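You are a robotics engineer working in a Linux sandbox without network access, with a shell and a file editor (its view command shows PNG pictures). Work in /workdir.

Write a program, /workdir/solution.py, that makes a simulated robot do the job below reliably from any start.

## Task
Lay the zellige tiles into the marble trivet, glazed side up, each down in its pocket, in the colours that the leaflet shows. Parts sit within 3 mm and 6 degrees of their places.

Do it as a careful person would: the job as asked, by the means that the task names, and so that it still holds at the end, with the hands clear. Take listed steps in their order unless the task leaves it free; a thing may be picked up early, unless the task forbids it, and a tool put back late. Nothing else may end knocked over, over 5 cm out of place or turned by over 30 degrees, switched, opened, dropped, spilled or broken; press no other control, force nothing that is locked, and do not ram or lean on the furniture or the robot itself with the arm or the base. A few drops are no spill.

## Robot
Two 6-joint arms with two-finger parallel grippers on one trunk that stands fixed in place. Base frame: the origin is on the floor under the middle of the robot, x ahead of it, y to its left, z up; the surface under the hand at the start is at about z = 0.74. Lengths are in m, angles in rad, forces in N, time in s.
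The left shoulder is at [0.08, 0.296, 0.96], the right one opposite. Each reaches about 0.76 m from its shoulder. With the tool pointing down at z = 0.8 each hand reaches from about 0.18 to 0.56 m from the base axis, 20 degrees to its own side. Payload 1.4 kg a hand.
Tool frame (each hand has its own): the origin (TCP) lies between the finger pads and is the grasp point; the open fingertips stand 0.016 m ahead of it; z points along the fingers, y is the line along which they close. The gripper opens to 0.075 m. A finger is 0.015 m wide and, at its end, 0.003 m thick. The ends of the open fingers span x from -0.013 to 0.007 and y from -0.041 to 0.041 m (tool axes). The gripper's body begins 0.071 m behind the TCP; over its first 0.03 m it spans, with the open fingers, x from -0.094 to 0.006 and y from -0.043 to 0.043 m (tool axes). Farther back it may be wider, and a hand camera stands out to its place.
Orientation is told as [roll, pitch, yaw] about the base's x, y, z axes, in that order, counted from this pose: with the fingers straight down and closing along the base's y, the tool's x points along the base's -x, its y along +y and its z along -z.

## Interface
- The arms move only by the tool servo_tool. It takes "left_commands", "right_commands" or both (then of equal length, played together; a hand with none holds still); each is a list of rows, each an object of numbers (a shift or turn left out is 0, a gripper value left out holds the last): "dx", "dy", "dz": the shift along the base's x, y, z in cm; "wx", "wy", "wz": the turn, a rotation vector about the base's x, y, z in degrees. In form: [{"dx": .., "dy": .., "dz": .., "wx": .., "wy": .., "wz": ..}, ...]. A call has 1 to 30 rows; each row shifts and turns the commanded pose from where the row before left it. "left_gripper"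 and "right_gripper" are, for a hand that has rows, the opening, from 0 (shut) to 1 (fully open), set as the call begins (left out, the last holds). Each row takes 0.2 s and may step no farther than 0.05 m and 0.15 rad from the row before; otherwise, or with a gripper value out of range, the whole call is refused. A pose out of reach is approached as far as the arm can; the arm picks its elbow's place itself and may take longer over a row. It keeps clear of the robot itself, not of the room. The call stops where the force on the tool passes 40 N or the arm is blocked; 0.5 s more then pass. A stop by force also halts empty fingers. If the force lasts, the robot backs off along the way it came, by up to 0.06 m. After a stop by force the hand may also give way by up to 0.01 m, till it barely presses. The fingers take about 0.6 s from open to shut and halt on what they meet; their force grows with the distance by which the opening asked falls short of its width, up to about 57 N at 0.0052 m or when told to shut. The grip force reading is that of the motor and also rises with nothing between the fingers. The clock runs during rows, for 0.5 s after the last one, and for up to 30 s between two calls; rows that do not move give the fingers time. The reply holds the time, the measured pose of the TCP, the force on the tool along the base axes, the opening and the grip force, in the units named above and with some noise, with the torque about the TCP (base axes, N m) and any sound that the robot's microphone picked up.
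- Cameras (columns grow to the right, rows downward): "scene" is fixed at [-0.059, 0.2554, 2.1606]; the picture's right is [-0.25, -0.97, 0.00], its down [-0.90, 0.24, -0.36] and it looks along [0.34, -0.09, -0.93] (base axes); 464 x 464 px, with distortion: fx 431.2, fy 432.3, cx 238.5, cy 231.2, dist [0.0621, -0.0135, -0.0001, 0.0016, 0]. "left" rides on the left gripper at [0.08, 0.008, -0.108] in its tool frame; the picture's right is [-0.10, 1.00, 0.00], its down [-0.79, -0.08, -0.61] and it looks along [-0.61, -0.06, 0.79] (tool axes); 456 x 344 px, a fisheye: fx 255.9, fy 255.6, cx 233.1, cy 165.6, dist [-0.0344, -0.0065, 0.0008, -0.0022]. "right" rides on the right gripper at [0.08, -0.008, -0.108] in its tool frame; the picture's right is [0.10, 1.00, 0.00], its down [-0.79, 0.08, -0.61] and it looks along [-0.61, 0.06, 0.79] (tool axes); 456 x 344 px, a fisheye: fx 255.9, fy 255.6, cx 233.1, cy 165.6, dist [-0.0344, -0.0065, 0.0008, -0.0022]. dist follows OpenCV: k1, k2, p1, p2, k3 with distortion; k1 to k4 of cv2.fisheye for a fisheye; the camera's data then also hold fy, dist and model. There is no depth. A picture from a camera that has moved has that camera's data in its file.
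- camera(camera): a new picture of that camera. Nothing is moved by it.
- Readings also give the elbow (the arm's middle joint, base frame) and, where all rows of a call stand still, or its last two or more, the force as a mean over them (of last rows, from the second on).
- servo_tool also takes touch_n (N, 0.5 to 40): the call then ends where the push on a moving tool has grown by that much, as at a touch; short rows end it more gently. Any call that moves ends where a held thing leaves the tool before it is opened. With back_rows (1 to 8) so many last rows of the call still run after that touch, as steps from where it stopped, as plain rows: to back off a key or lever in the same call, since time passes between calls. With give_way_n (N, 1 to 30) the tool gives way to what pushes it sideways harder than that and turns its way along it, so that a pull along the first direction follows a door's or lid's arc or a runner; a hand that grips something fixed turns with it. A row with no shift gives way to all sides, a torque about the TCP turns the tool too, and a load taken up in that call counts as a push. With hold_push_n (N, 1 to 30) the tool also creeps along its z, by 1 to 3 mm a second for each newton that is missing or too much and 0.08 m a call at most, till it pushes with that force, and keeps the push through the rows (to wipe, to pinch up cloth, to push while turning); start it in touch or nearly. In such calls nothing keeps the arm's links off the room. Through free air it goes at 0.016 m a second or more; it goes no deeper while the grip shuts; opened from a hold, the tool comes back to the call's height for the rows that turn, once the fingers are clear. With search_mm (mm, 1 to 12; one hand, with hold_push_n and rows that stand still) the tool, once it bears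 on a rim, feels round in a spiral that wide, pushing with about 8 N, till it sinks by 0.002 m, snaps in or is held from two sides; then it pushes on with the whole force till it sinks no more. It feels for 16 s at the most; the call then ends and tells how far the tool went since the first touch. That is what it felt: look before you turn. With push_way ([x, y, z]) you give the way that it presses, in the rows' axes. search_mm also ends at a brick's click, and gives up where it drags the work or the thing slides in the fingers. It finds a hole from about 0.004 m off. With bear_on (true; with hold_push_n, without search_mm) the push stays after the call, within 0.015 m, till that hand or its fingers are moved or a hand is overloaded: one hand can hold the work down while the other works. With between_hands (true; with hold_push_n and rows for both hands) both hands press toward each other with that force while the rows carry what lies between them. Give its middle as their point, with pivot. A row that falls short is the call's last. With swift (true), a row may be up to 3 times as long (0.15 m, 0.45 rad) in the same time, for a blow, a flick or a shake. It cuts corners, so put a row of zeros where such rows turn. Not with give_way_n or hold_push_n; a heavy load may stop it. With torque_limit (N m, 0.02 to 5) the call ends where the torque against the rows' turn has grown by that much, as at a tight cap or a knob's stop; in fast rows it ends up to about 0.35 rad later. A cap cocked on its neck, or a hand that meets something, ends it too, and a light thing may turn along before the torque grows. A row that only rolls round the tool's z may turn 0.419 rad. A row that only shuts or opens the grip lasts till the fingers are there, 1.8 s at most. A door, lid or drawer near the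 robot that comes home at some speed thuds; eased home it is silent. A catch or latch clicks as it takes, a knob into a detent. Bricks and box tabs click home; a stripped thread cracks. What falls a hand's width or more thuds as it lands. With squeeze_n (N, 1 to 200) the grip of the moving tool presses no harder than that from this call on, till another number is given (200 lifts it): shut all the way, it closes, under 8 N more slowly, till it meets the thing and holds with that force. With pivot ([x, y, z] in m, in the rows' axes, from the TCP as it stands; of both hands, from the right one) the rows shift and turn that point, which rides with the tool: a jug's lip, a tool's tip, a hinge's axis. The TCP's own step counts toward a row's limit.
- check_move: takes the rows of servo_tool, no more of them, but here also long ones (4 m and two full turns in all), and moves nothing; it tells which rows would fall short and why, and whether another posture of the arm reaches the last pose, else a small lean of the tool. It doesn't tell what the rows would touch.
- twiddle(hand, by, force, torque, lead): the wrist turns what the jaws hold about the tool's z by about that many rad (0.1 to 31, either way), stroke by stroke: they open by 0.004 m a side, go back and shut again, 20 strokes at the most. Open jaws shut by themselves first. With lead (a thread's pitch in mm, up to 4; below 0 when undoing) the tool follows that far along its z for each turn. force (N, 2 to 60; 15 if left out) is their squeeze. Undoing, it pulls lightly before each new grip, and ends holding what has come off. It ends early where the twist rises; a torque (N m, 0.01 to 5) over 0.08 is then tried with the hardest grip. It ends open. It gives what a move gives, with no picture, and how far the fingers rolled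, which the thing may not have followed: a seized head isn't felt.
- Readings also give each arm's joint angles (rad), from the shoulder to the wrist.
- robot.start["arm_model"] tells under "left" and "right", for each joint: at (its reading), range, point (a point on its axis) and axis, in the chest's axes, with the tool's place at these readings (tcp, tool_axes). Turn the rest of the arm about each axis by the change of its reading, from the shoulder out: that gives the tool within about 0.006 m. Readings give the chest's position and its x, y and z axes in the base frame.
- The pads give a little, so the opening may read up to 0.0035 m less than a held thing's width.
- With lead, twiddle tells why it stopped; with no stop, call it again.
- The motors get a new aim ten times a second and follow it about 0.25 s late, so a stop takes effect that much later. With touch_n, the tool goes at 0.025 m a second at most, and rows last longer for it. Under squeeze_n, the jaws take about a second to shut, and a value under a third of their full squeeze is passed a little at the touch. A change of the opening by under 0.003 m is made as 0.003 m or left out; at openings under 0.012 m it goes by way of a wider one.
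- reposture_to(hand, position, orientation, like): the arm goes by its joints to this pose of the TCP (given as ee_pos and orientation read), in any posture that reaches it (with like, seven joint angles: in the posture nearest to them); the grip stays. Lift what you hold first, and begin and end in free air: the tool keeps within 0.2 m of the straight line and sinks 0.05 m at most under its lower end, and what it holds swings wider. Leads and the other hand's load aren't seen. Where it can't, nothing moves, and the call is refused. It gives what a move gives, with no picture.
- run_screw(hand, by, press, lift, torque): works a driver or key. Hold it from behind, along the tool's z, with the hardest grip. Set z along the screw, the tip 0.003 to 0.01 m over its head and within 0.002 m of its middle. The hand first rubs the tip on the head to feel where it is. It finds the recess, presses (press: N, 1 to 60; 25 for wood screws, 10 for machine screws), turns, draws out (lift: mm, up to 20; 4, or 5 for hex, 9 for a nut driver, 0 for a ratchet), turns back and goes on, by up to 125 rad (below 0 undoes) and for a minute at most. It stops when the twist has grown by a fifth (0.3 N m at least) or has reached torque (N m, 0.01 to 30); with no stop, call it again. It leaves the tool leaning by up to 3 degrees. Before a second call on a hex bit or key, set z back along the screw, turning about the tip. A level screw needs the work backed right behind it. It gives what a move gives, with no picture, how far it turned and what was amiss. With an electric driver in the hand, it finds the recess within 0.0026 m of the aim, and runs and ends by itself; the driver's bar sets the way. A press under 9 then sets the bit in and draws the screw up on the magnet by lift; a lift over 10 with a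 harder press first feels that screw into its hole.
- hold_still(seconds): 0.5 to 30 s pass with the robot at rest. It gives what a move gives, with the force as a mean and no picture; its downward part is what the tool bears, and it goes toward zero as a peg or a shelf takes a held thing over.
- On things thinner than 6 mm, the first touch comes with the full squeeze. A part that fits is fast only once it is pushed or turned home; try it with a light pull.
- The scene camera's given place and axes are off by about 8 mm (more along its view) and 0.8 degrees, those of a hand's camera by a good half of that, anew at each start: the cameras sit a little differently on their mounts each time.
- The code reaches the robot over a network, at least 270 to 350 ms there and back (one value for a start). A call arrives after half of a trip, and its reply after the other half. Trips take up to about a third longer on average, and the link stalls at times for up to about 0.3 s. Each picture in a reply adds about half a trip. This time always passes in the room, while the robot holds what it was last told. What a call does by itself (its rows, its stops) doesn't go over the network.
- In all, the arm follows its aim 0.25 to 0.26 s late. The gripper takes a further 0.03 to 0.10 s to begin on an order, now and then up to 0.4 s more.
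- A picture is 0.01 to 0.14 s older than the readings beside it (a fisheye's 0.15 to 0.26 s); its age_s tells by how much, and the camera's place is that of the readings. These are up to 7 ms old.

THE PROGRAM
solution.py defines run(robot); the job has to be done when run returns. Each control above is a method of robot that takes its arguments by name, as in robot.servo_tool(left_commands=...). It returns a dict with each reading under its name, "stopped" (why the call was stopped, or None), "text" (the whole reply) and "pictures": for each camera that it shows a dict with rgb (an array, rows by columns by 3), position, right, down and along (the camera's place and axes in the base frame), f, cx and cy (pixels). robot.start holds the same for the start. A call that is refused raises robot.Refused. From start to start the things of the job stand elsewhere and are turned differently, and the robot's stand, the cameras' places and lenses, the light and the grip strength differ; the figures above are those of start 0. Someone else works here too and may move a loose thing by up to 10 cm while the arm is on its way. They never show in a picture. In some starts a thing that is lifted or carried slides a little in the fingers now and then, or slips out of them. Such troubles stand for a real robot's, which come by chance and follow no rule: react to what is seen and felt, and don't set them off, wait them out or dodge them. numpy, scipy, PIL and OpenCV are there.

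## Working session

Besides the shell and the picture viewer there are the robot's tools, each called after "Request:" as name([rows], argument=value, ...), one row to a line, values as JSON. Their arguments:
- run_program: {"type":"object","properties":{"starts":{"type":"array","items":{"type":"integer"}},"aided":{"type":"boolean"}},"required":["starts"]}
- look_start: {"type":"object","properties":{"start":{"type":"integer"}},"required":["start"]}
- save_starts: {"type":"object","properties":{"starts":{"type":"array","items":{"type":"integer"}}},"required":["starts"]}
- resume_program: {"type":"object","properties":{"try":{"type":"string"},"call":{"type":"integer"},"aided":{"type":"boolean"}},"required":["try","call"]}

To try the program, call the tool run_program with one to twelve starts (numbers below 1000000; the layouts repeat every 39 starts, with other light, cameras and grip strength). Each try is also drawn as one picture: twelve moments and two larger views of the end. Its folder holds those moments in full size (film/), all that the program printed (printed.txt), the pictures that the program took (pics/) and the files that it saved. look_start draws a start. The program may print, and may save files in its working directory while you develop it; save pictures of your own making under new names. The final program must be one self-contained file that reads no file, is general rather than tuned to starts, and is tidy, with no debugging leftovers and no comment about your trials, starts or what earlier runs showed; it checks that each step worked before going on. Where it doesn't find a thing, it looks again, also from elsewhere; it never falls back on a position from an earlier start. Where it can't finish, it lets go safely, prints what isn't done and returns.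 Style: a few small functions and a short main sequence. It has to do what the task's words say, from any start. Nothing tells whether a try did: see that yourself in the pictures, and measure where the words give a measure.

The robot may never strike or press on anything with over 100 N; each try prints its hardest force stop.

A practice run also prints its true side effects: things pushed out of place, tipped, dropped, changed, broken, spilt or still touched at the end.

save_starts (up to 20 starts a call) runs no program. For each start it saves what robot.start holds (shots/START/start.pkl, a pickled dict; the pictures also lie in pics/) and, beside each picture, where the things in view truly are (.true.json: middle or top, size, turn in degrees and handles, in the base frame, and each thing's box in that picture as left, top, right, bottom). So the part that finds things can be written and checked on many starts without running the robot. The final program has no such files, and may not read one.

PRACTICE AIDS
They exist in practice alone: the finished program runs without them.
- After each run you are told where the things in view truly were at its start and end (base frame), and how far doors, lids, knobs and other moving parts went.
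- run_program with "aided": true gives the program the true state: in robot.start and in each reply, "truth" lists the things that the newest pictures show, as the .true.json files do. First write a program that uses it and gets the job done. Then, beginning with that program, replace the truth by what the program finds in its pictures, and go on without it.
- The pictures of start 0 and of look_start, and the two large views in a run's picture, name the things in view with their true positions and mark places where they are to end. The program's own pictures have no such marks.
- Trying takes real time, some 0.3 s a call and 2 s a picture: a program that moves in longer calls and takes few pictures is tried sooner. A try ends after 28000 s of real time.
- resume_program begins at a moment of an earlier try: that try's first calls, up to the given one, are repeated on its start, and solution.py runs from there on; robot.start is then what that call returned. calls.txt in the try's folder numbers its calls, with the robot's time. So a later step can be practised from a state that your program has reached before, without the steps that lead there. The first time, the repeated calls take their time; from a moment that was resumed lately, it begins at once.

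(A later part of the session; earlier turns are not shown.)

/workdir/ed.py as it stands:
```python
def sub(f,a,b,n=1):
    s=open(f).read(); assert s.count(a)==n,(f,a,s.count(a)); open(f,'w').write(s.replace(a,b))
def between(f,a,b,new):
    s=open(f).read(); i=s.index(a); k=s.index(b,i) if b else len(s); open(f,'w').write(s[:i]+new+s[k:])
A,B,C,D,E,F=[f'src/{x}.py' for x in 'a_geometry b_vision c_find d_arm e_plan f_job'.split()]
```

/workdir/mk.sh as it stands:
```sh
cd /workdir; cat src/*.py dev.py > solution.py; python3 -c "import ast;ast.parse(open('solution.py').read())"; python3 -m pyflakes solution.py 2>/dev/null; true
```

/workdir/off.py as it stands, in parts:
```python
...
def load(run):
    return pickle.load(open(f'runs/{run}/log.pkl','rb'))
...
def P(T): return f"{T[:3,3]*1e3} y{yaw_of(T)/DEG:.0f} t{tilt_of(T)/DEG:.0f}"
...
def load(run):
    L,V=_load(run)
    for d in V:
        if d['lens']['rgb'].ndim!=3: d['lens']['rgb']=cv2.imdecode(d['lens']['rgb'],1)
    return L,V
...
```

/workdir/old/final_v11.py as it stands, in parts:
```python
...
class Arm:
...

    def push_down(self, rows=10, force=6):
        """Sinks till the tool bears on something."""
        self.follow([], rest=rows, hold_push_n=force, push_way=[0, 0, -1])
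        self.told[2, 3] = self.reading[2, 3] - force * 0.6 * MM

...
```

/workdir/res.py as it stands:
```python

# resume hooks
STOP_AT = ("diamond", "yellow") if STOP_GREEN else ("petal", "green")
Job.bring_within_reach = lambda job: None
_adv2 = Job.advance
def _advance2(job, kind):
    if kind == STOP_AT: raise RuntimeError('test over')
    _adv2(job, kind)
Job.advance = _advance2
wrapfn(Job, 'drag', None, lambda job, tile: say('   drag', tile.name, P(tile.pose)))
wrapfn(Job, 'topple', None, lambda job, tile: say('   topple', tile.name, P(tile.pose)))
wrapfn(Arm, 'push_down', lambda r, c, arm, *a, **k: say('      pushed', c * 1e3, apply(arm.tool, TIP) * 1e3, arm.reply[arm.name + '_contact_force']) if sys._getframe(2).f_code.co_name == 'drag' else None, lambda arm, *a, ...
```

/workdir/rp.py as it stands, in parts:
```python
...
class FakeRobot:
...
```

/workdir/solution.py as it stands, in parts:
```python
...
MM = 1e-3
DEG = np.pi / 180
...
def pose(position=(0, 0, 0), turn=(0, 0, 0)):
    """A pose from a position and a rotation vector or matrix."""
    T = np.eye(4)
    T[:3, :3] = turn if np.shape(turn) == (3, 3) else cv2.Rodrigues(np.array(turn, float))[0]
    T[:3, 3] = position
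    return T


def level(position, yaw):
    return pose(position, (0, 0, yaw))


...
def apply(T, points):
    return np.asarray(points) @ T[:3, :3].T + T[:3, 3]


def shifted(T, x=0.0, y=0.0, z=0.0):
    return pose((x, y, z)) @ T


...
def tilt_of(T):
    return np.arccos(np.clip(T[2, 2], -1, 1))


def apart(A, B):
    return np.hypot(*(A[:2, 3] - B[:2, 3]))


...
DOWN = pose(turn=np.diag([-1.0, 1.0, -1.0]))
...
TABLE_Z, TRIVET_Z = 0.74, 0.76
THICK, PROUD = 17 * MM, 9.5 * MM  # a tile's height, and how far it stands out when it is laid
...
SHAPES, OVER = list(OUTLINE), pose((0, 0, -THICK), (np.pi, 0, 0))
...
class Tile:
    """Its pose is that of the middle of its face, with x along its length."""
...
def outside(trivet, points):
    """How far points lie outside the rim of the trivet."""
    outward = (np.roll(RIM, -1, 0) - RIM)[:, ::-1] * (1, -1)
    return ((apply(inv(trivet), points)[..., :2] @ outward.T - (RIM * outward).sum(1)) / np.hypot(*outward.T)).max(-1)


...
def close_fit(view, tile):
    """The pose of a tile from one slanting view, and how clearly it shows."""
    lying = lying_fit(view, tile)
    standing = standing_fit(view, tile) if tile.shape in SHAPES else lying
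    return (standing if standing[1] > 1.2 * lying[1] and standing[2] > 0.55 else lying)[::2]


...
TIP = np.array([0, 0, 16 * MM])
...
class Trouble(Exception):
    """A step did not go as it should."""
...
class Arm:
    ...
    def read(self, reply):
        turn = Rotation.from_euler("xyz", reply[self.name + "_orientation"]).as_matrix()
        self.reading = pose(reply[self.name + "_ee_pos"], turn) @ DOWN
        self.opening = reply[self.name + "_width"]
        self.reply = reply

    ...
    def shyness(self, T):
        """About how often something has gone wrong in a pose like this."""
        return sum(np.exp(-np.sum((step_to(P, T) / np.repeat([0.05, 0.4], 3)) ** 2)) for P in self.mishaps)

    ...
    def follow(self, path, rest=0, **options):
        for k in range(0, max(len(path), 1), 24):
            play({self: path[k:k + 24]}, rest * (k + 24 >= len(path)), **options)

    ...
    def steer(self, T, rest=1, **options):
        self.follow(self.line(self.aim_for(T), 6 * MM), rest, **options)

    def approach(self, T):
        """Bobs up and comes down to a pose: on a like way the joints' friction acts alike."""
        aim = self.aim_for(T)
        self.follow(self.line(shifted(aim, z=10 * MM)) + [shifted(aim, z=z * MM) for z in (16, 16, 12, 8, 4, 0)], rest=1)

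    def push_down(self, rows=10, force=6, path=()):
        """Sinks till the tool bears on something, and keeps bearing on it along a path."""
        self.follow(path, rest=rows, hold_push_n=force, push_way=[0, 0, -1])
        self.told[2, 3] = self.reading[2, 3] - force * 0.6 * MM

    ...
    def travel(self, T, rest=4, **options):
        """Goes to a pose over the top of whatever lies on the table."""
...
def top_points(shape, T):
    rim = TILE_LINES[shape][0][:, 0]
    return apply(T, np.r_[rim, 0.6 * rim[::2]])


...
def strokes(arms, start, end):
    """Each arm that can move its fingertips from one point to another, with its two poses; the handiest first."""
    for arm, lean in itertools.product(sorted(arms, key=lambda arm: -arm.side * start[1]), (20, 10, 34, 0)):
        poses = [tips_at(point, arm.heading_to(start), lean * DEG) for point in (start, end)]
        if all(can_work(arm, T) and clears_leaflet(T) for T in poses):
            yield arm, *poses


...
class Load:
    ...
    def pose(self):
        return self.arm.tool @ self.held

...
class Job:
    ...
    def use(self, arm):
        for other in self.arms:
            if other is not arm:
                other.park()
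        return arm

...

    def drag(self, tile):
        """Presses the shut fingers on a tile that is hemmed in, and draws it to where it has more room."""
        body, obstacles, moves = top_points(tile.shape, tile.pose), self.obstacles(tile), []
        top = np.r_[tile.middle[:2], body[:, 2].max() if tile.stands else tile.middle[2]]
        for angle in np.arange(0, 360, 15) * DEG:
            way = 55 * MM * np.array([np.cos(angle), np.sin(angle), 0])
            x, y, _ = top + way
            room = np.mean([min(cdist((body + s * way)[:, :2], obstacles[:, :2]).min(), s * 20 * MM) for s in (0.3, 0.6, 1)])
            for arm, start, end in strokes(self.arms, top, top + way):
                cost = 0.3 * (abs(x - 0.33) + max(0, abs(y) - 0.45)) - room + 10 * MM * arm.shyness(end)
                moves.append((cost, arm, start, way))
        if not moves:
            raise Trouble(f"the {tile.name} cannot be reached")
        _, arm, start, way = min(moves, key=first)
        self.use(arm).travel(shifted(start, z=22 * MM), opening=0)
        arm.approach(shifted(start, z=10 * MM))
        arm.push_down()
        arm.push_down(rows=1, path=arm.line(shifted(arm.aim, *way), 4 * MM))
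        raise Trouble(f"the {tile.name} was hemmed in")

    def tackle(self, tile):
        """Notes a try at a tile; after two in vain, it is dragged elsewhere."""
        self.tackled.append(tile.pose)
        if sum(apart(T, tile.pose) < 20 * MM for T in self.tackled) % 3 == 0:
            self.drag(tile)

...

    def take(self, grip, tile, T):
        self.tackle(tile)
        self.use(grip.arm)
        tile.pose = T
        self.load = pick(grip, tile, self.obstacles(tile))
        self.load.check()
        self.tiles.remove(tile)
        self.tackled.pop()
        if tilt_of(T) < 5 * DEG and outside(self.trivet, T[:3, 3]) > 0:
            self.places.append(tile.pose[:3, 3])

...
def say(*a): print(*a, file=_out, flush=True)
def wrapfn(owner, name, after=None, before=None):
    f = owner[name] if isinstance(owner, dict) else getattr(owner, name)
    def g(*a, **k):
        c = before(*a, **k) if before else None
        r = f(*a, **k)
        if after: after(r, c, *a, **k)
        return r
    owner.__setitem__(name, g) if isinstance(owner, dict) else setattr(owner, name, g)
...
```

```bash
cd /workdir && python3 - <<'E'
from ed import *
sub(C,"""    return (standing if standing[1] > 1.2 * lying[1] and standing[2] > 0.55 else lying)[::2]""",
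"""    if standing[1] > 1.2 * lying[1] and standing[2] > 0.5:
        return standing[::2]
    return (tile.pose, 0.5) if tile.stands and lying[2] < 0.6 else lying[::2]""")
sub(D,'''    def push_down(self, rows=10, force=6, path=()):
        """Sinks till the tool bears on something, and keeps bearing on it along a path."""
        self.follow(path, rest=rows,''','''    def push_down(self, rows=10, force=6):
        """Sinks till the tool bears on something."""
        self.follow([], rest=rows,''')
between(F,"    def drag(self, tile):","    def take(self, grip, tile, T):",'''    def sweep(self, arm, start, end):
        self.use(arm).travel(shifted(start, z=24 * MM), opening=8 * MM)
        arm.approach(start)
        arm.steer(end, touch_n=22)

    def shove(self, tile):
        """Pushes a tile that is hemmed in to where it has more room."""
        on_marble = outside(self.trivet, tile.middle) < 0
        middle = np.r_[tile.middle[:2], TRIVET_Z + PROUD + 2 * MM if on_marble else TABLE_Z + 11 * MM]
        body = np.concatenate([top_points(tile.shape, T) for T in (tile.pose, tile.pose @ OVER)])
        obstacles, moves = self.obstacles(tile), []

        def room(points):
            return cdist(points[:, :2], obstacles[obstacles[:, 2] > middle[2], :2]).min(initial=20 * MM)

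        for way in apply(level((0, 0, 0), 0), [(np.cos(a), np.sin(a), 0) for a in np.arange(0, 360, 10) * DEG]):
            behind, (x, y, _) = middle + (((body - middle) @ way).min() - 17 * MM) * way, middle + 70 * MM * way
            if room(behind[None]) > 10 * MM and (on_marble or outside(self.trivet, behind) > 0):
                cost = 0.3 * (abs(x - 0.33) + max(0, abs(y) - 0.45)) - np.mean([room(body + s * MM * way) for s in (10, 30, 70)])
                moves += [(cost + 10 * MM * arm.shyness(end), arm, start, end)
                          for arm, start, end in strokes(self.arms, behind, behind + 80 * MM * way)]
        if moves:
            self.sweep(*min(moves, key=first)[1:])
        raise Trouble(f"the {tile.name} was hemmed in")

    def tackle(self, tile):
        """Notes a try at a tile; after two in vain, it is pushed elsewhere."""
        self.tackled.append(tile.pose)
        if sum(apart(T, tile.pose) < 20 * MM for T in self.tackled) % 3 == 0:
            self.doubted.append(tile)
            self.shove(tile)

    def topple(self, tile):
        """Tips a tile that stands on its side over onto its back."""
        self.tackle(tile)
        middle, back = np.r_[tile.middle[:2], max(tile.middle[2], TRIVET_Z) + 2 * MM], -tile.pose[:3, 2] * (1, 1, 0)
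        stroke = next(strokes(self.arms, middle - 35 * MM * back, middle + 15 * MM * back), None)
        if not stroke or outside(self.trivet, middle) > 0 > outside(self.trivet, middle + 45 * MM * back):
            self.shove(tile)
        self.sweep(*stroke)
        raise Trouble(f"the {tile.name} stood on its side")

''')
sub(F,"for way in apply(level((0, 0, 0), 0), [(np.cos(a), np.sin(a), 0) for a in np.arange(0, 360, 10) * DEG]):","for way in np.array([(np.cos(a), np.sin(a), 0) for a in np.arange(0, 360, 10) * DEG]):")
sub(F,"self.drag(tile)","self.shove(tile)",2)
s=open('res.py').read()
s=s.replace("'drag', None, lambda job, tile: say('   drag'","'shove', None, lambda job, tile: say('   shove'")
s=s[:s.index("wrapfn(Arm, 'push_down'")]+"wrapfn(Job, 'sweep', lambda r, c, job, arm, a, b: say('      swept to', apply(arm.tool, TIP) * 1e3, arm.reply[arm.name + '_contact_force']), lambda job, arm, a, b: say('      sweep', apply(a, TIP) * 1e3, apply(b, TIP) * 1e3, f'lean {tilt_of(a @ DOWN)/DEG:.0f}'))\nMAX_TROUBLES = 5\n"
open('res.py','w').write(s)
E
cat > z14.py <<'E'
from off import *
from rp import FakeRobot
L,V=load('038_start118')
for s in L:
    if s['kind']=='survey':
        job=Job(FakeRobot()); job.trivet=s['trivet']
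        for p,f in zip(job.pockets,s['filled']): p.filled=f
        job.tiles=[Tile(t['shape'],t['colour'],t['pose']) for t in s['tiles']]
        t=[t for t in job.tiles if t.colour=='blue'][-1]
        job.sweep=lambda arm,a,b: print(P(t.pose),arm.name,apply(a,TIP)*1e3,apply(b,TIP)*1e3,round(tilt_of(a@DOWN)/DEG))
        try: job.topple(t) if t.stands else job.shove(t)
        except Trouble as e: print('  ',e)
E
python3 z14.py; sh mk.sh; echo "STOP_GREEN = False" >> solution.py; cat res.py >> solution.py
```

```text
[505.9 284.8 759.9] y178 t96 left [556.3 267.7 753.4] [477.5 281.6 753.4] 20
   the blue petal was hemmed in
[510.5 275.8 760.3] y167 t0 left [560.6 275.7 753.4] [480.6 275.7 753.4] 20
   the blue petal was hemmed in
[511.1 291.9 759.7] y177 t94 left [561.3 274.8 753.4] [482.5 288.7 753.4] 20
   the blue petal was hemmed in
[518.1 293.1 760.6] y177 t94 left [568.2 276.1 753.4] [489.4 290.  753.4] 20
   the blue petal was hemmed in
[508.9 290.6 759.5] y180 t89 left [559.6 273.4 753.4] [480.8 287.3 753.4] 20
   the blue petal was hemmed in
[521.2 291.7 760.1] y180 t98 left [571.9 274.6 753.4] [493.2 288.5 753.4] 20
   the blue petal was hemmed in
[491.3 304.1 759.8] y175 t92 left [541.6 295.6 753.4] [461.6 295.6 753.4] 20
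   the blue petal was hemmed in
```

Request:
resume_program(try="037_start118", call=332, aided=true)

```text
start 118: the program ran to its end; ended at 1351 s after 179 calls; force stops 0; side effects: none; picture: runs/039_start118/film.png
truly, at the start (base frame, m): marble trivet middle [0.56, 0.08, 0.75], turned -78.0 degrees; large star tile middle [0.515, 0.45, 0.756], turned -93.0 degrees; petal tile middle [0.404, 0.51, 0.754], turned -57.0 degrees; diamond tile middle [0.313, 0.426, 0.748], turned -68.0 degrees; petal tile middle [0.583, 0.55, 0.756], turned -90.0 degrees; diamond tile middle [0.583, -0.29, 0.756], turned -87.0 degrees; petal tile middle [0.503, 0.348, 0.756], turned -61.0 degrees; diamond tile middle [0.515, -0.19, 0.756], turned -87.0 degrees; petal tile middle [0.583, 0.35, 0.756], turned -93.0 degrees; diamond tile middle [0.515, 0.55, 0.756], turned -87.0 degrees; petal tile middle [0.515, -0.29, 0.756], turned -93.0 degrees; diamond tile middle [0.515, -0.39, 0.756], turned -90.0 degrees; petal tile middle [0.583, -0.19, 0.756], turned -90.0 degrees; diamond tile middle [0.329, 0.332, 0.748], turned -94.0 degrees; petal tile middle [0.447, -0.242, 0.756], turned -90.0 degrees; diamond tile middle [0.583, 0.45, 0.756], turned -87.0 degrees
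truly, at the end (base frame, m): marble trivet middle [0.514, 0.076, 0.75], turned -91.0 degrees; large star tile middle [0.514, 0.076, 0.761], turned -136.0 degrees; petal tile middle [0.49, 0.136, 0.76], turned 112.0 degrees; diamond tile middle [0.313, 0.426, 0.748], turned -68.0 degrees; petal tile middle [0.584, 0.55, 0.756], turned -90.0 degrees; diamond tile middle [0.583, -0.29, 0.756], turned -87.0 degrees; petal tile middle [0.538, 0.016, 0.761], turned -68.0 degrees; diamond tile middle [0.515, -0.19, 0.756], turned -87.0 degrees; petal tile middle [0.584, 0.35, 0.756], turned -93.0 degrees; diamond tile middle [0.516, 0.55, 0.756], turned -87.0 degrees; petal tile middle [0.574, 0.1, 0.761], turned -158.0 degrees; diamond tile middle [0.515, -0.39, 0.756], turned -90.0 degrees; petal tile middle [0.583, -0.19, 0.756], turned -90.0 degrees; diamond tile middle [0.329, 0.332, 0.748], turned -94.0 degrees; petal tile middle [0.455, 0.052, 0.761], turned -158.0 degrees; diamond tile middle [0.584, 0.45, 0.756], turned -87.0 degrees
Looking again: the blue petal was hemmed in
Looking again: the blue petal stood on its side
^^^^^^^^^^^^^^^^^
  File "solution.py", line 1716, in _advance2
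    if kind == STOP_AT: raise RuntimeError('test over')
                        ^^^^^^^^^^^^^^^^^^^^^^^^^^^^^^^
RuntimeError: test over
```

```bash
cd /workdir && rm -rf old/src_v12 && cp -r src old/src_v12 && cat src/*.py > solution.py && cp solution.py old/final_v12.py && python3 - <<'E'
import ast,collections,re
src=open('solution.py').read(); t=ast.parse(src)
names=collections.Counter(re.findall(r'[A-Za-z_]\w*',src))
defs=[n.name for n in ast.walk(t) if isinstance(n,(ast.FunctionDef,ast.ClassDef))]+[x.id for n in t.body if isinstance(n,ast.Assign) for tg in n.targets for x in ast.walk(tg) if isinstance(x,ast.Name)]
print('unused',[d for d in defs if names[d]<2 and not d.startswith('__')])
print(len(src.splitlines()),'lines; longest',max(map(len,src.splitlines())))
exec(compile(src,'s','exec'),{})
E
grep -n "open(\|pickle\|truth\|print(" solution.py; sed -n '/def study(self/,/def lay(self/p' solution.py
```

```text
unused ['run']
1577 lines; longest 133
1572:            print("Looking again:", trouble)
1577:    print("Not laid:", ", ".join(pocket.name for pocket in job.empty()) or "nothing")
    def study(self, tile):
        """Looks closely at a tile that seemed loose; it may turn out to be laid."""
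        arm, tool = slanting_view(self.arms, tile.pose[:3, 3])
        self.use(arm).travel(tool, opening=FULL_OPENING)
        view = arm.look()
        for pocket in self.empty(tile.kind):
            if apart(self.trivet @ pocket.seat, tile.pose) < 15 * MM and is_laid(view, pocket, self.trivet_in(view)):
                pocket.filled = True
                return self.tiles.remove(tile)
        T, clear = close_fit(view, tile)
        sunk = outside(self.trivet, T[:3, 3]) < -5 * MM and T[2, 3] < TRIVET_Z + 5 * MM
        if clear < 0.45 or sunk or apart(T, tile.pose) > 28 * MM:
            self.doubted.append(tile)
            raise Trouble(f"the {tile.name} is not where it seemed to be")
        tile.pose, tile.studied = T, True
        if tile.stands:
            self.topple(tile)

    # ------------------------------------------------------------ moving tiles

    def sweep(self, arm, start, end):
        self.use(arm).travel(shifted(start, z=24 * MM), opening=8 * MM)
        arm.approach(start)
        arm.steer(end, touch_n=22)

    def shove(self, tile):
        """Pushes a tile that is hemmed in to where it has more room."""
        on_marble = outside(self.trivet, tile.middle) < 0
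        middle = np.r_[tile.middle[:2], TRIVET_Z + PROUD + 2 * MM if on_marble else TABLE_Z + 11 * MM]
        body = np.concatenate([top_points(tile.shape, T) for T in (tile.pose, tile.pose @ OVER)])
        obstacles, moves = self.obstacles(tile), []

        def room(points):
            return cdist(points[:, :2], obstacles[obstacles[:, 2] > middle[2], :2]).min(initial=20 * MM)

        for way in np.array([(np.cos(a), np.sin(a), 0) for a in np.arange(0, 360, 10) * DEG]):
            behind, (x, y, _) = middle + (((body - middle) @ way).min() - 17 * MM) * way, middle + 70 * MM * way
            if room(behind[None]) > 10 * MM and (on_marble or outside(self.trivet, behind) > 0):
                cost = 0.3 * (abs(x - 0.33) + max(0, abs(y) - 0.45)) - np.mean([room(body + s * MM * way) for s in (10, 30, 70)])
                moves += [(cost + 10 * MM * arm.shyness(end), arm, start, end)
                          for arm, start, end in strokes(self.arms, behind, behind + 80 * MM * way)]
        if moves:
            self.sweep(*min(moves, key=first)[1:])
        raise Trouble(f"the {tile.name} was hemmed in")

    def tackle(self, tile):
        """Notes a try at a tile; after two in vain, it is pushed elsewhere."""
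        self.tackled.append(tile.pose)
        if sum(apart(T, tile.pose) < 20 * MM for T in self.tackled) % 3 == 0:
            self.doubted.append(tile)
            self.shove(tile)

    def topple(self, tile):
        """Tips a tile that stands on its side over onto its back."""
        self.tackle(tile)
        middle, back = np.r_[tile.middle[:2], max(tile.middle[2], TRIVET_Z) + 2 * MM], -tile.pose[:3, 2] * (1, 1, 0)
        stroke = next(strokes(self.arms, middle - 35 * MM * back, middle + 15 * MM * back), None)
        if not stroke or outside(self.trivet, middle) > 0 > outside(self.trivet, middle + 45 * MM * back):
            self.shove(tile)
        self.sweep(*stroke)
        raise Trouble(f"the {tile.name} stood on its side")

    def take(self, grip, tile, T):
        self.tackle(tile)
        self.use(grip.arm)
        tile.pose = T
        self.load = pick(grip, tile, self.obstacles(tile))
        self.load.check()
        self.tiles.remove(tile)
        self.tackled.pop()
        if tilt_of(T) < 5 * DEG and outside(self.trivet, T[:3, 3]) > 0:
            self.places.append(tile.pose[:3, 3])

    def lay(self, seat, pocket):
```

Request:
run_program(starts=[156,158,159,161,167], aided=false)

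```text
start 156: the program ran to its end; ended at 1562 s after 673 calls; force stops 0; side effects: none; picture: runs/040_start156/film.png
truly, at the start (base frame, m): marble trivet middle [0.51, 0.13, 0.75], turned -78.0 degrees; large star tile middle [0.465, 0.511, 0.756], turned 96.0 degrees; petal tile middle [0.373, 0.588, 0.756], turned -47.0 degrees; diamond tile middle [0.412, 0.413, 0.756], turned -95.0 degrees; petal tile middle [0.533, 0.6, 0.756], turned -90.0 degrees; diamond tile middle [0.533, -0.24, 0.756], turned -87.0 degrees; petal tile middle [0.296, 0.409, 0.748], turned 50.0 degrees; diamond tile middle [0.465, -0.14, 0.756], turned -87.0 degrees; petal tile middle [0.533, 0.4, 0.756], turned -93.0 degrees; diamond tile middle [0.465, 0.6, 0.756], turned -87.0 degrees; petal tile middle [0.465, -0.24, 0.756], turned -93.0 degrees; diamond tile middle [0.465, -0.34, 0.756], turned -90.0 degrees; petal tile middle [0.533, -0.14, 0.756], turned -90.0 degrees; diamond tile middle [0.465, 0.4, 0.756], turned -90.0 degrees; petal tile middle [0.301, -0.182, 0.748], turned -171.0 degrees; diamond tile middle [0.533, 0.5, 0.756], turned -87.0 degrees
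truly, at the end (base frame, m): marble trivet middle [0.51, 0.13, 0.75], turned -78.0 degrees; large star tile middle [0.51, 0.129, 0.761], turned 57.0 degrees; petal tile middle [0.474, 0.183, 0.761], turned -56.0 degrees; diamond tile middle [0.489, 0.228, 0.761], turned -78.0 degrees; petal tile middle [0.574, 0.118, 0.761], turned 170.0 degrees; diamond tile middle [0.457, 0.047, 0.761], turned -123.0 degrees; petal tile middle [0.546, 0.076, 0.761], turned -55.0 degrees; diamond tile middle [0.531, 0.033, 0.761], turned -79.0 degrees; petal tile middle [0.521, 0.192, 0.761], turned 80.0 degrees; diamond tile middle [0.564, 0.213, 0.761], turned -123.0 degrees; petal tile middle [0.457, 0.094, 0.761], turned -145.0 degrees; diamond tile middle [0.413, 0.11, 0.761], turned 12.0 degrees; petal tile middle [0.498, 0.066, 0.761], turned -101.0 degrees; diamond tile middle [0.427, 0.183, 0.761], turned 148.0 degrees; petal tile middle [0.563, 0.166, 0.761], turned 35.0 degrees; diamond tile middle [0.607, 0.151, 0.761], turned -168.0 degrees
Not laid: nothing

start 158: the program ran to its end; ended at 2006 s after 872 calls; force stops 0; side effects: none; picture: runs/040_start158/film.png
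truly, at the start (base frame, m): marble trivet middle [0.51, 0.03, 0.75], turned -78.0 degrees; large star tile middle [0.274, 0.407, 0.748], turned 2.0 degrees; petal tile middle [0.397, 0.5, 0.756], turned -93.0 degrees; diamond tile middle [0.397, 0.4, 0.756], turned -90.0 degrees; petal tile middle [0.533, 0.5, 0.756], turned -90.0 degrees; diamond tile middle [0.533, -0.34, 0.756], turned -87.0 degrees; petal tile middle [0.37, 0.311, 0.756], turned -133.0 degrees; diamond tile middle [0.465, -0.24, 0.756], turned -87.0 degrees; petal tile middle [0.505, 0.313, 0.756], turned -17.0 degrees; diamond tile middle [0.465, 0.5, 0.756], turned -87.0 degrees; petal tile middle [0.465, -0.34, 0.756], turned -93.0 degrees; diamond tile middle [0.465, -0.44, 0.756], turned -90.0 degrees; petal tile middle [0.533, -0.24, 0.756], turned -90.0 degrees; diamond tile middle [0.463, 0.382, 0.756], turned -40.0 degrees; petal tile middle [0.312, -0.237, 0.748], turned -107.0 degrees; diamond tile middle [0.533, 0.4, 0.756], turned -87.0 degrees
truly, at the end (base frame, m): marble trivet middle [0.51, 0.03, 0.75], turned -78.0 degrees; large star tile middle [0.51, 0.029, 0.761], turned -123.0 degrees; petal tile middle [0.473, 0.083, 0.761], turned 124.0 degrees; diamond tile middle [0.489, 0.128, 0.761], turned -78.0 degrees; petal tile middle [0.573, 0.018, 0.761], turned 170.0 degrees; diamond tile middle [0.593, -0.023, 0.761], turned -33.0 degrees; petal tile middle [0.547, -0.024, 0.761], turned 125.0 degrees; diamond tile middle [0.531, -0.067, 0.761], turned -79.0 degrees; petal tile middle [0.521, 0.093, 0.761], turned -101.0 degrees; diamond tile middle [0.565, 0.113, 0.761], turned -123.0 degrees; petal tile middle [0.457, -0.007, 0.761], turned 34.0 degrees; diamond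 tile middle [0.412, 0.009, 0.761], turned 12.0 degrees; petal tile middle [0.499, -0.033, 0.761], turned -101.0 degrees; diamond tile middle [0.426, 0.084, 0.761], turned -33.0 degrees; petal tile middle [0.563, 0.066, 0.761], turned -145.0 degrees; diamond tile middle [0.608, 0.05, 0.761], turned -168.0 degrees
Looking again: the blue petal at 202.5 degrees does not go down into its pocket
Looking again: the yellow diamond is not felt where it was
Not laid: nothing

start 159: the program ran to its end; ended at 2023 s after 869 calls; force stops 0; side effects: none; picture: runs/040_start159/film.png
truly, at the start (base frame, m): marble trivet middle [0.51, 0.03, 0.75], turned -78.0 degrees; large star tile middle [0.468, 0.383, 0.756], turned 166.0 degrees; petal tile middle [0.399, 0.517, 0.756], turned 133.0 degrees; diamond tile middle [0.366, 0.425, 0.756], turned 31.0 degrees; petal tile middle [0.533, 0.5, 0.756], turned -90.0 degrees; diamond tile middle [0.533, -0.34, 0.756], turned -87.0 degrees; petal tile middle [0.278, 0.362, 0.748], turned 70.0 degrees; diamond tile middle [0.465, -0.24, 0.756], turned -87.0 degrees; petal tile middle [0.533, 0.3, 0.756], turned -93.0 degrees; diamond tile middle [0.479, 0.476, 0.756], turned -85.0 degrees; petal tile middle [0.465, -0.34, 0.756], turned -93.0 degrees; diamond tile middle [0.444, -0.463, 0.756], turned -176.0 degrees; petal tile middle [0.533, -0.24, 0.756], turned -90.0 degrees; diamond tile middle [0.428, 0.282, 0.756], turned -28.0 degrees; petal tile middle [0.295, -0.275, 0.748], turned 114.0 degrees; diamond tile middle [0.533, 0.4, 0.756], turned -87.0 degrees
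truly, at the end (base frame, m): marble trivet middle [0.51, 0.03, 0.75], turned -78.0 degrees; large star tile middle [0.511, 0.03, 0.76], turned 147.0 degrees; petal tile middle [0.474, 0.082, 0.761], turned 125.0 degrees; diamond tile middle [0.489, 0.126, 0.761], turned -78.0 degrees; petal tile middle [0.573, 0.018, 0.761], turned 169.0 degrees; diamond tile middle [0.592, -0.023, 0.76], turned -33.0 degrees; petal tile middle [0.563, 0.067, 0.761], turned -146.0 degrees; diamond tile middle [0.413, 0.01, 0.761], turned 12.0 degrees; petal tile middle [0.522, 0.093, 0.761], turned -100.0 degrees; diamond tile middle [0.564, 0.113, 0.761], turned -123.0 degrees; petal tile middle [0.547, -0.024, 0.761], turned 125.0 degrees; diamond tile middle [0.531, -0.066, 0.761], turned -78.0 degrees; petal tile middle [0.499, -0.033, 0.761], turned -100.0 degrees; diamond tile middle [0.427, 0.084, 0.761], turned -32.0 degrees; petal tile middle [0.458, -0.006, 0.761], turned -144.0 degrees; diamond tile middle [0.606, 0.05, 0.761], turned -168.0 degrees
Looking again: the blue petal at 202.5 degrees does not go down into its pocket
Looking again: the blue petal is not where it seemed to be
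Not laid: nothing

start 161: the program ran to its end; ended at 1859 s after 796 calls; force stops 0; side effects: none; picture: runs/040_start161/film.png
truly, at the start (base frame, m): marble trivet middle [0.51, 0.03, 0.75], turned -78.0 degrees; large star tile middle [0.368, 0.393, 0.756], turned 52.0 degrees; petal tile middle [0.397, 0.5, 0.756], turned -93.0 degrees; diamond tile middle [0.393, 0.297, 0.756], turned 46.0 degrees; petal tile middle [0.533, 0.5, 0.756], turned -90.0 degrees; diamond tile middle [0.533, -0.34, 0.756], turned -87.0 degrees; petal tile middle [0.258, 0.307, 0.748], turned 143.0 degrees; diamond tile middle [0.465, -0.24, 0.756], turned -87.0 degrees; petal tile middle [0.533, 0.3, 0.756], turned -93.0 degrees; diamond tile middle [0.465, 0.5, 0.756], turned -87.0 degrees; petal tile middle [0.465, -0.34, 0.756], turned -93.0 degrees; diamond tile middle [0.465, -0.44, 0.756], turned -90.0 degrees; petal tile middle [0.533, -0.24, 0.756], turned -90.0 degrees; diamond tile middle [0.45, 0.383, 0.756], turned -84.0 degrees; petal tile middle [0.308, -0.352, 0.748], turned -176.0 degrees; diamond tile middle [0.533, 0.4, 0.756], turned -87.0 degrees
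truly, at the end (base frame, m): marble trivet middle [0.51, 0.03, 0.75], turned -78.0 degrees; large star tile middle [0.511, 0.03, 0.761], turned 12.0 degrees; petal tile middle [0.474, 0.082, 0.761], turned 125.0 degrees; diamond tile middle [0.608, 0.05, 0.761], turned 12.0 degrees; petal tile middle [0.573, 0.018, 0.76], turned 170.0 degrees; diamond tile middle [0.593, -0.023, 0.761], turned -33.0 degrees; petal tile middle [0.547, -0.024, 0.761], turned 125.0 degrees; diamond tile middle [0.531, -0.067, 0.761], turned -78.0 degrees; petal tile middle [0.522, 0.093, 0.761], turned -100.0 degrees; diamond tile middle [0.564, 0.113, 0.761], turned -124.0 degrees; petal tile middle [0.564, 0.066, 0.761], turned 35.0 degrees; diamond tile middle [0.414, 0.01, 0.761], turned 12.0 degrees; petal tile middle [0.448, 0.041, 0.761], turned -10.0 degrees; diamond tile middle [0.426, 0.084, 0.761], turned 147.0 degrees; petal tile middle [0.458, -0.007, 0.761], turned -145.0 degrees; diamond tile middle [0.489, 0.126, 0.761], turned -78.0 degrees
Looking again: the green petal is not felt where it was
Not laid: nothing

start 167: the program ran to its end; ended at 1719 s after 714 calls; force stops 0; side effects: none; picture: runs/040_start167/film.png
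truly, at the start (base frame, m): marble trivet middle [0.51, 0.03, 0.75], turned -78.0 degrees; large star tile middle [0.465, 0.4, 0.756], turned -93.0 degrees; petal tile middle [0.363, 0.492, 0.756], turned -180.0 degrees; diamond tile middle [0.348, 0.386, 0.752], turned -131.0 degrees; petal tile middle [0.533, 0.5, 0.756], turned -90.0 degrees; diamond tile middle [0.533, -0.34, 0.756], turned -87.0 degrees; petal tile middle [0.299, 0.306, 0.748], turned -152.0 degrees; diamond tile middle [0.465, -0.24, 0.756], turned -87.0 degrees; petal tile middle [0.533, 0.3, 0.756], turned -93.0 degrees; diamond tile middle [0.439, 0.493, 0.756], turned 75.0 degrees; petal tile middle [0.457, -0.32, 0.756], turned -59.0 degrees; diamond tile middle [0.468, -0.472, 0.756], turned 131.0 degrees; petal tile middle [0.533, -0.24, 0.756], turned -90.0 degrees; diamond tile middle [0.446, 0.282, 0.756], turned 25.0 degrees; petal tile middle [0.317, -0.248, 0.748], turned -51.0 degrees; diamond tile middle [0.533, 0.4, 0.756], turned -87.0 degrees
truly, at the end (base frame, m): marble trivet middle [0.51, 0.03, 0.75], turned -78.0 degrees; large star tile middle [0.51, 0.029, 0.761], turned -168.0 degrees; petal tile middle [0.473, 0.083, 0.761], turned 125.0 degrees; diamond tile middle [0.608, 0.05, 0.761], turned -168.0 degrees; petal tile middle [0.574, 0.018, 0.761], turned 170.0 degrees; diamond tile middle [0.594, -0.024, 0.761], turned -33.0 degrees; petal tile middle [0.563, 0.065, 0.761], turned 34.0 degrees; diamond tile middle [0.531, -0.067, 0.761], turned -78.0 degrees; petal tile middle [0.521, 0.092, 0.761], turned 80.0 degrees; diamond tile middle [0.427, 0.084, 0.761], turned -32.0 degrees; petal tile middle [0.458, -0.007, 0.761], turned 35.0 degrees; diamond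 tile middle [0.413, 0.009, 0.761], turned -168.0 degrees; petal tile middle [0.448, 0.042, 0.761], turned 170.0 degrees; diamond tile middle [0.564, 0.113, 0.761], turned 57.0 degrees; petal tile middle [0.547, -0.024, 0.761], turned 125.0 degrees; diamond tile middle [0.489, 0.127, 0.761], turned -77.0 degrees
Looking again: the black diamond at 135 degrees does not lie in its pocket
Not laid: nothing
```

```bash
cd /workdir && cmp solution.py old/final_v12.py && ls runs/040_start156/film | tr '\n' ' ' && python3 -c "
import cv2,glob
for f in sorted(glob.glob('runs/040_start156/film/*'))[-3:]+['runs/040_start156/film.png']: print(f, getattr(cv2.imread(f),'shape',None))"; cat z2.py | head -20
```

```text
00_0s.png 01_47s.png 02_90s.png 03_160s.png 04_250s.png 05_358s.png 06_507s.png 07_703s.png 08_926s.png 09_1153s.png 10_1348s.png 11_1562s.png runs/040_start156/film/09_1153s.png (400, 640, 3)
runs/040_start156/film/10_1348s.png (400, 640, 3)
runs/040_start156/film/11_1562s.png (400, 640, 3)
runs/040_start156/film.png (1000, 1280, 3)
import sys,glob,cv2,numpy as np
run=sys.argv[1]; 
fs=sorted(glob.glob(f'runs/{run}/pics/*.png'),key=lambda f:int(f.split('/')[-1].split('_')[0]))
if len(sys.argv)>2:
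    a,b=int(sys.argv[2]),int(sys.argv[3]); fs=[f for f in fs if a<=int(f.split('/')[-1].split('_')[0])<=b]
else: fs=fs[-12:]
step=int(sys.argv[4]) if len(sys.argv)>4 else 1
fs=fs[::step][:20]
ims=[]
for f in fs:
    im=cv2.imread(f)[:300]; im=np.clip(im*(200/np.percentile(im,97)),0,255).astype(np.uint8); cv2.putText(im,f.split('/')[-1][:-4],(2,14),0,.55,(0,255,255),2); ims.append(im)
n=4; ims+=[ims[0]*0]*(-len(ims)%n)
cv2.imwrite('v/a.png',np.vstack([np.hstack(ims[i:i+n]) for i in range(0,len(ims),n)]))
```

View /workdir/runs/040_start159/film.png

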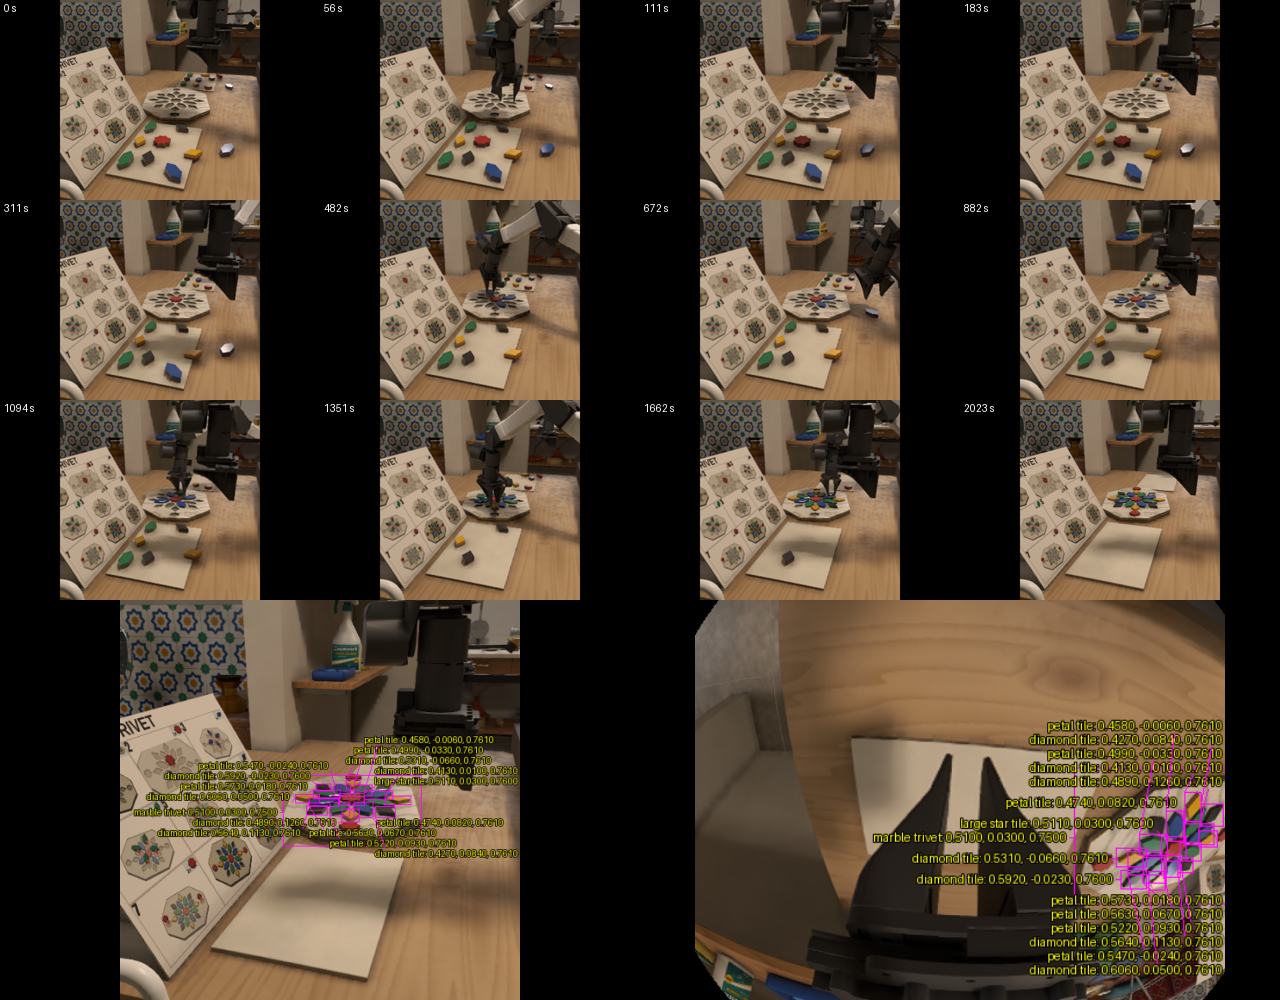

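Request:
run_program(starts=[168,174,176,186,189], aided=false)

```text
start 168: the program ran to its end; ended at 2039 s after 896 calls; force stops 3, the hardest at 40 N; side effects: none; picture: runs/041_start168/film.png
truly, at the start (base frame, m): marble trivet middle [0.56, 0.13, 0.75], turned -78.0 degrees; large star tile middle [0.515, 0.5, 0.756], turned -93.0 degrees; petal tile middle [0.435, 0.566, 0.756], turned -159.0 degrees; diamond tile middle [0.322, 0.418, 0.748], turned 54.0 degrees; petal tile middle [0.578, 0.588, 0.756], turned -100.0 degrees; diamond tile middle [0.583, -0.24, 0.756], turned -87.0 degrees; petal tile middle [0.447, 0.4, 0.756], turned -87.0 degrees; diamond tile middle [0.515, -0.14, 0.756], turned -87.0 degrees; petal tile middle [0.583, 0.4, 0.756], turned -93.0 degrees; diamond tile middle [0.515, 0.6, 0.756], turned -87.0 degrees; petal tile middle [0.515, -0.24, 0.756], turned -93.0 degrees; diamond tile middle [0.475, -0.359, 0.756], turned 61.0 degrees; petal tile middle [0.583, -0.14, 0.756], turned -90.0 degrees; diamond tile middle [0.515, 0.4, 0.756], turned -90.0 degrees; petal tile middle [0.358, -0.147, 0.748], turned -121.0 degrees; diamond tile middle [0.583, 0.5, 0.756], turned -87.0 degrees
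truly, at the end (base frame, m): marble trivet middle [0.56, 0.13, 0.75], turned -78.0 degrees; large star tile middle [0.56, 0.129, 0.761], turned -123.0 degrees; petal tile middle [0.613, 0.166, 0.761], turned -145.0 degrees; diamond tile middle [0.54, 0.227, 0.761], turned -78.0 degrees; petal tile middle [0.571, 0.193, 0.761], turned -100.0 degrees; diamond tile middle [0.506, 0.047, 0.761], turned -123.0 degrees; petal tile middle [0.523, 0.182, 0.761], turned 124.0 degrees; diamond tile middle [0.581, 0.033, 0.761], turned -78.0 degrees; petal tile middle [0.497, 0.141, 0.761], turned 170.0 degrees; diamond tile middle [0.614, 0.213, 0.761], turned -123.0 degrees; petal tile middle [0.508, 0.094, 0.76], turned -146.0 degrees; diamond tile middle [0.463, 0.11, 0.761], turned -168.0 degrees; petal tile middle [0.549, 0.067, 0.761], turned -101.0 degrees; diamond tile middle [0.476, 0.184, 0.761], turned 147.0 degrees; petal tile middle [0.596, 0.076, 0.761], turned -55.0 degrees; diamond tile middle [0.657, 0.15, 0.761], turned -168.0 degrees
Looking again: stopped in row 3 (left hand): the force on the tool passed its limit at 40 N (the readings are from after the stop); the commanded pose is now the measured one
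Looking again: the green petal stood on its side
Not laid: nothing

start 174: the program ran to its end; ended at 2000 s after 904 calls; force stops 0; side effects: none; picture: runs/041_start174/film.png
truly, at the start (base frame, m): marble trivet middle [0.56, -0.02, 0.75], turned -78.0 degrees; large star tile middle [0.515, 0.35, 0.756], turned -93.0 degrees; petal tile middle [0.445, 0.42, 0.756], turned -153.0 degrees; diamond tile middle [0.357, 0.354, 0.748], turned 163.0 degrees; petal tile middle [0.583, 0.45, 0.756], turned -90.0 degrees; diamond tile middle [0.583, -0.39, 0.756], turned -87.0 degrees; petal tile middle [0.447, 0.25, 0.756], turned -87.0 degrees; diamond tile middle [0.515, -0.29, 0.756], turned -87.0 degrees; petal tile middle [0.583, 0.25, 0.756], turned -93.0 degrees; diamond tile middle [0.524, 0.427, 0.756], turned -75.0 degrees; petal tile middle [0.515, -0.39, 0.756], turned -93.0 degrees; diamond tile middle [0.515, -0.49, 0.756], turned -90.0 degrees; petal tile middle [0.583, -0.29, 0.756], turned -90.0 degrees; diamond tile middle [0.515, 0.25, 0.756], turned -90.0 degrees; petal tile middle [0.342, -0.328, 0.748], turned -130.0 degrees; diamond tile middle [0.583, 0.35, 0.756], turned -87.0 degrees
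truly, at the end (base frame, m): marble trivet middle [0.53, -0.021, 0.75], turned -79.0 degrees; large star tile middle [0.531, -0.021, 0.761], turned -169.0 degrees; petal tile middle [0.566, -0.075, 0.761], turned 124.0 degrees; diamond tile middle [0.511, 0.076, 0.761], turned 101.0 degrees; petal tile middle [0.468, -0.009, 0.761], turned 169.0 degrees; diamond tile middle [0.612, -0.076, 0.761], turned -33.0 degrees; petal tile middle [0.495, 0.032, 0.761], turned -56.0 degrees; diamond tile middle [0.548, -0.118, 0.761], turned -79.0 degrees; petal tile middle [0.517, -0.084, 0.761], turned -101.0 degrees; diamond tile middle [0.586, 0.061, 0.761], turned -124.0 degrees; petal tile middle [0.584, 0.014, 0.761], turned 34.0 degrees; diamond tile middle [0.628, -0.002, 0.761], turned 11.0 degrees; petal tile middle [0.594, -0.034, 0.761], turned 168.0 degrees; diamond tile middle [0.448, 0.035, 0.761], turned -34.0 degrees; petal tile middle [0.477, -0.056, 0.761], turned 33.0 degrees; diamond tile middle [0.433, -0.04, 0.761], turned -169.0 degrees
Looking again: the blue petal is not seen where it was
Not laid: nothing

start 176: the program ran to its end; ended at 1848 s after 770 calls; force stops 0; side effects: none; picture: runs/041_start176/film.png
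truly, at the start (base frame, m): marble trivet middle [0.51, 0.03, 0.75], turned -78.0 degrees; large star tile middle [0.235, 0.305, 0.748], turned 63.0 degrees; petal tile middle [0.361, 0.465, 0.756], turned -170.0 degrees; diamond tile middle [0.397, 0.4, 0.756], turned -90.0 degrees; petal tile middle [0.533, 0.5, 0.756], turned -90.0 degrees; diamond tile middle [0.533, -0.34, 0.756], turned -87.0 degrees; petal tile middle [0.397, 0.3, 0.756], turned -87.0 degrees; diamond tile middle [0.465, -0.24, 0.756], turned -87.0 degrees; petal tile middle [0.533, 0.3, 0.756], turned -93.0 degrees; diamond tile middle [0.445, 0.492, 0.756], turned -165.0 degrees; petal tile middle [0.48, -0.324, 0.756], turned 96.0 degrees; diamond tile middle [0.465, -0.44, 0.756], turned -90.0 degrees; petal tile middle [0.533, -0.24, 0.756], turned -90.0 degrees; diamond tile middle [0.319, 0.295, 0.748], turned 169.0 degrees; petal tile middle [0.397, -0.292, 0.756], turned -90.0 degrees; diamond tile middle [0.495, 0.412, 0.756], turned 39.0 degrees
truly, at the end (base frame, m): marble trivet middle [0.51, 0.03, 0.75], turned -78.0 degrees; large star tile middle [0.511, 0.03, 0.761], turned -33.0 degrees; petal tile middle [0.474, 0.083, 0.76], turned 125.0 degrees; diamond tile middle [0.49, 0.127, 0.761], turned -77.0 degrees; petal tile middle [0.573, 0.018, 0.761], turned 170.0 degrees; diamond tile middle [0.594, -0.024, 0.761], turned -33.0 degrees; petal tile middle [0.546, -0.024, 0.761], turned -55.0 degrees; diamond tile middle [0.531, -0.066, 0.761], turned -78.0 degrees; petal tile middle [0.522, 0.093, 0.761], turned -100.0 degrees; diamond tile middle [0.565, 0.113, 0.761], turned -123.0 degrees; petal tile middle [0.564, 0.067, 0.761], turned -146.0 degrees; diamond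 tile middle [0.414, 0.009, 0.761], turned 12.0 degrees; petal tile middle [0.499, -0.033, 0.761], turned -100.0 degrees; diamond tile middle [0.427, 0.084, 0.761], turned 148.0 degrees; petal tile middle [0.458, -0.006, 0.761], turned 35.0 degrees; diamond tile middle [0.607, 0.05, 0.761], turned 12.0 degrees
Looking again: left hand out of reach, approached as far as the arm can: row 16 (row 16: the arm would meet the robot's body; short by 0.003 m and 0.07 rad)
Looking again: the blue petal is not felt where it was
Not laid: nothing

start 186: the program ran to its end; ended at 2309 s after 964 calls; force stops 1, the hardest at 40 N; side effects: none; picture: runs/041_start186/film.png
truly, at the start (base frame, m): marble trivet middle [0.49, -0.098, 0.75], turned -9.0 degrees; large star tile middle [0.3, 0.224, 0.748], turned -170.0 degrees; petal tile middle [0.404, 0.42, 0.754], turned -3.0 degrees; diamond tile middle [0.336, 0.308, 0.748], turned 122.0 degrees; petal tile middle [0.583, 0.4, 0.756], turned -90.0 degrees; diamond tile middle [0.573, -0.435, 0.756], turned 5.0 degrees; petal tile middle [0.447, 0.2, 0.756], turned -87.0 degrees; diamond tile middle [0.503, -0.361, 0.756], turned 1.0 degrees; petal tile middle [0.524, 0.129, 0.753], turned 36.0 degrees; diamond tile middle [0.5, 0.409, 0.756], turned -57.0 degrees; petal tile middle [0.507, -0.452, 0.756], turned -90.0 degrees; diamond tile middle [0.515, -0.54, 0.756], turned -90.0 degrees; petal tile middle [0.583, -0.34, 0.756], turned -90.0 degrees; diamond tile middle [0.525, 0.21, 0.756], turned 60.0 degrees; petal tile middle [0.343, -0.379, 0.748], turned -171.0 degrees; diamond tile middle [0.566, 0.313, 0.756], turned -20.0 degrees
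truly, at the end (base frame, m): marble trivet middle [0.49, -0.098, 0.75], turned -9.0 degrees; large star tile middle [0.49, -0.099, 0.761], turned -99.0 degrees; petal tile middle [0.475, -0.037, 0.761], turned -77.0 degrees; diamond tile middle [0.505, -0.002, 0.761], turned 81.0 degrees; petal tile middle [0.435, -0.066, 0.761], turned 150.0 degrees; diamond tile middle [0.549, -0.178, 0.761], turned -53.0 degrees; petal tile middle [0.427, -0.113, 0.761], turned -166.0 degrees; diamond tile middle [0.474, -0.196, 0.761], turned 82.0 degrees; petal tile middle [0.544, -0.131, 0.761], turned -31.0 degrees; diamond tile middle [0.431, -0.018, 0.761], turned -53.0 degrees; petal tile middle [0.505, -0.16, 0.761], turned 103.0 degrees; diamond tile middle [0.586, -0.113, 0.76], turned -9.0 degrees; petal tile middle [0.456, -0.153, 0.761], turned -121.0 degrees; diamond tile middle [0.57, -0.04, 0.761], turned 36.0 degrees; petal tile middle [0.553, -0.083, 0.761], turned -166.0 degrees; diamond tile middle [0.393, -0.084, 0.761], turned -9.0 degrees
Looking again: stopped in row 3 (left hand): the held thing left the tool; the commanded pose is now the measured one
Looking again: the green petal is not seen where it was
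Looking again: stopped in row 4 (right hand): the force on the tool passed its limit at 40 N (the readings are from after the stop); the commanded pose is now the measured one
Looking again: the green petal was hemmed in
Looking again: the trivet is not where it was
Looking again: the red small star at 180 degrees does not lie in its pocket
Not laid: nothing

start 189: the program ran to its end; ended at 1596 s after 674 calls; force stops 0; side effects: none; picture: runs/041_start189/film.png
truly, at the start (base frame, m): marble trivet middle [0.43, 0.016, 0.75], turned 3.0 degrees; large star tile middle [0.325, 0.292, 0.748], turned 140.0 degrees; petal tile middle [0.401, 0.209, 0.748], turned -160.0 degrees; diamond tile middle [0.467, 0.413, 0.756], turned 141.0 degrees; petal tile middle [0.533, 0.5, 0.756], turned -90.0 degrees; diamond tile middle [0.533, -0.34, 0.756], turned -87.0 degrees; petal tile middle [0.378, 0.414, 0.756], turned -6.0 degrees; diamond tile middle [0.465, -0.24, 0.756], turned -87.0 degrees; petal tile middle [0.482, 0.216, 0.753], turned 107.0 degrees; diamond tile middle [0.428, 0.488, 0.756], turned 156.0 degrees; petal tile middle [0.465, -0.34, 0.756], turned -93.0 degrees; diamond tile middle [0.465, -0.44, 0.756], turned -90.0 degrees; petal tile middle [0.533, -0.24, 0.756], turned -90.0 degrees; diamond tile middle [0.213, 0.304, 0.748], turned -88.0 degrees; petal tile middle [0.303, -0.32, 0.748], turned -134.0 degrees; diamond tile middle [0.533, 0.4, 0.756], turned -87.0 degrees
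truly, at the end (base frame, m): marble trivet middle [0.43, 0.016, 0.75], turned 3.0 degrees; large star tile middle [0.43, 0.016, 0.761], turned 138.0 degrees; petal tile middle [0.487, 0.044, 0.761], turned -154.0 degrees; diamond tile middle [0.424, 0.114, 0.761], turned 93.0 degrees; petal tile middle [0.49, -0.006, 0.761], turned 161.0 degrees; diamond tile middle [0.503, -0.05, 0.761], turned -42.0 degrees; petal tile middle [0.401, 0.074, 0.761], turned -65.0 degrees; diamond tile middle [0.435, -0.082, 0.761], turned -87.0 degrees; petal tile middle [0.37, 0.037, 0.76], turned 161.0 degrees; diamond tile middle [0.496, 0.091, 0.761], turned 48.0 degrees; petal tile middle [0.457, -0.041, 0.761], turned 115.0 degrees; diamond tile middle [0.331, 0.011, 0.761], turned 3.0 degrees; petal tile middle [0.451, 0.077, 0.761], turned -109.0 degrees; diamond tile middle [0.355, 0.083, 0.761], turned -42.0 degrees; petal tile middle [0.372, -0.011, 0.761], turned -155.0 degrees; diamond tile middle [0.527, 0.022, 0.761], turned -177.0 degrees
Looking again: the yellow diamond is not where it seemed to be
Looking again: the right hand does not hold the red small star
Not laid: nothing
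```

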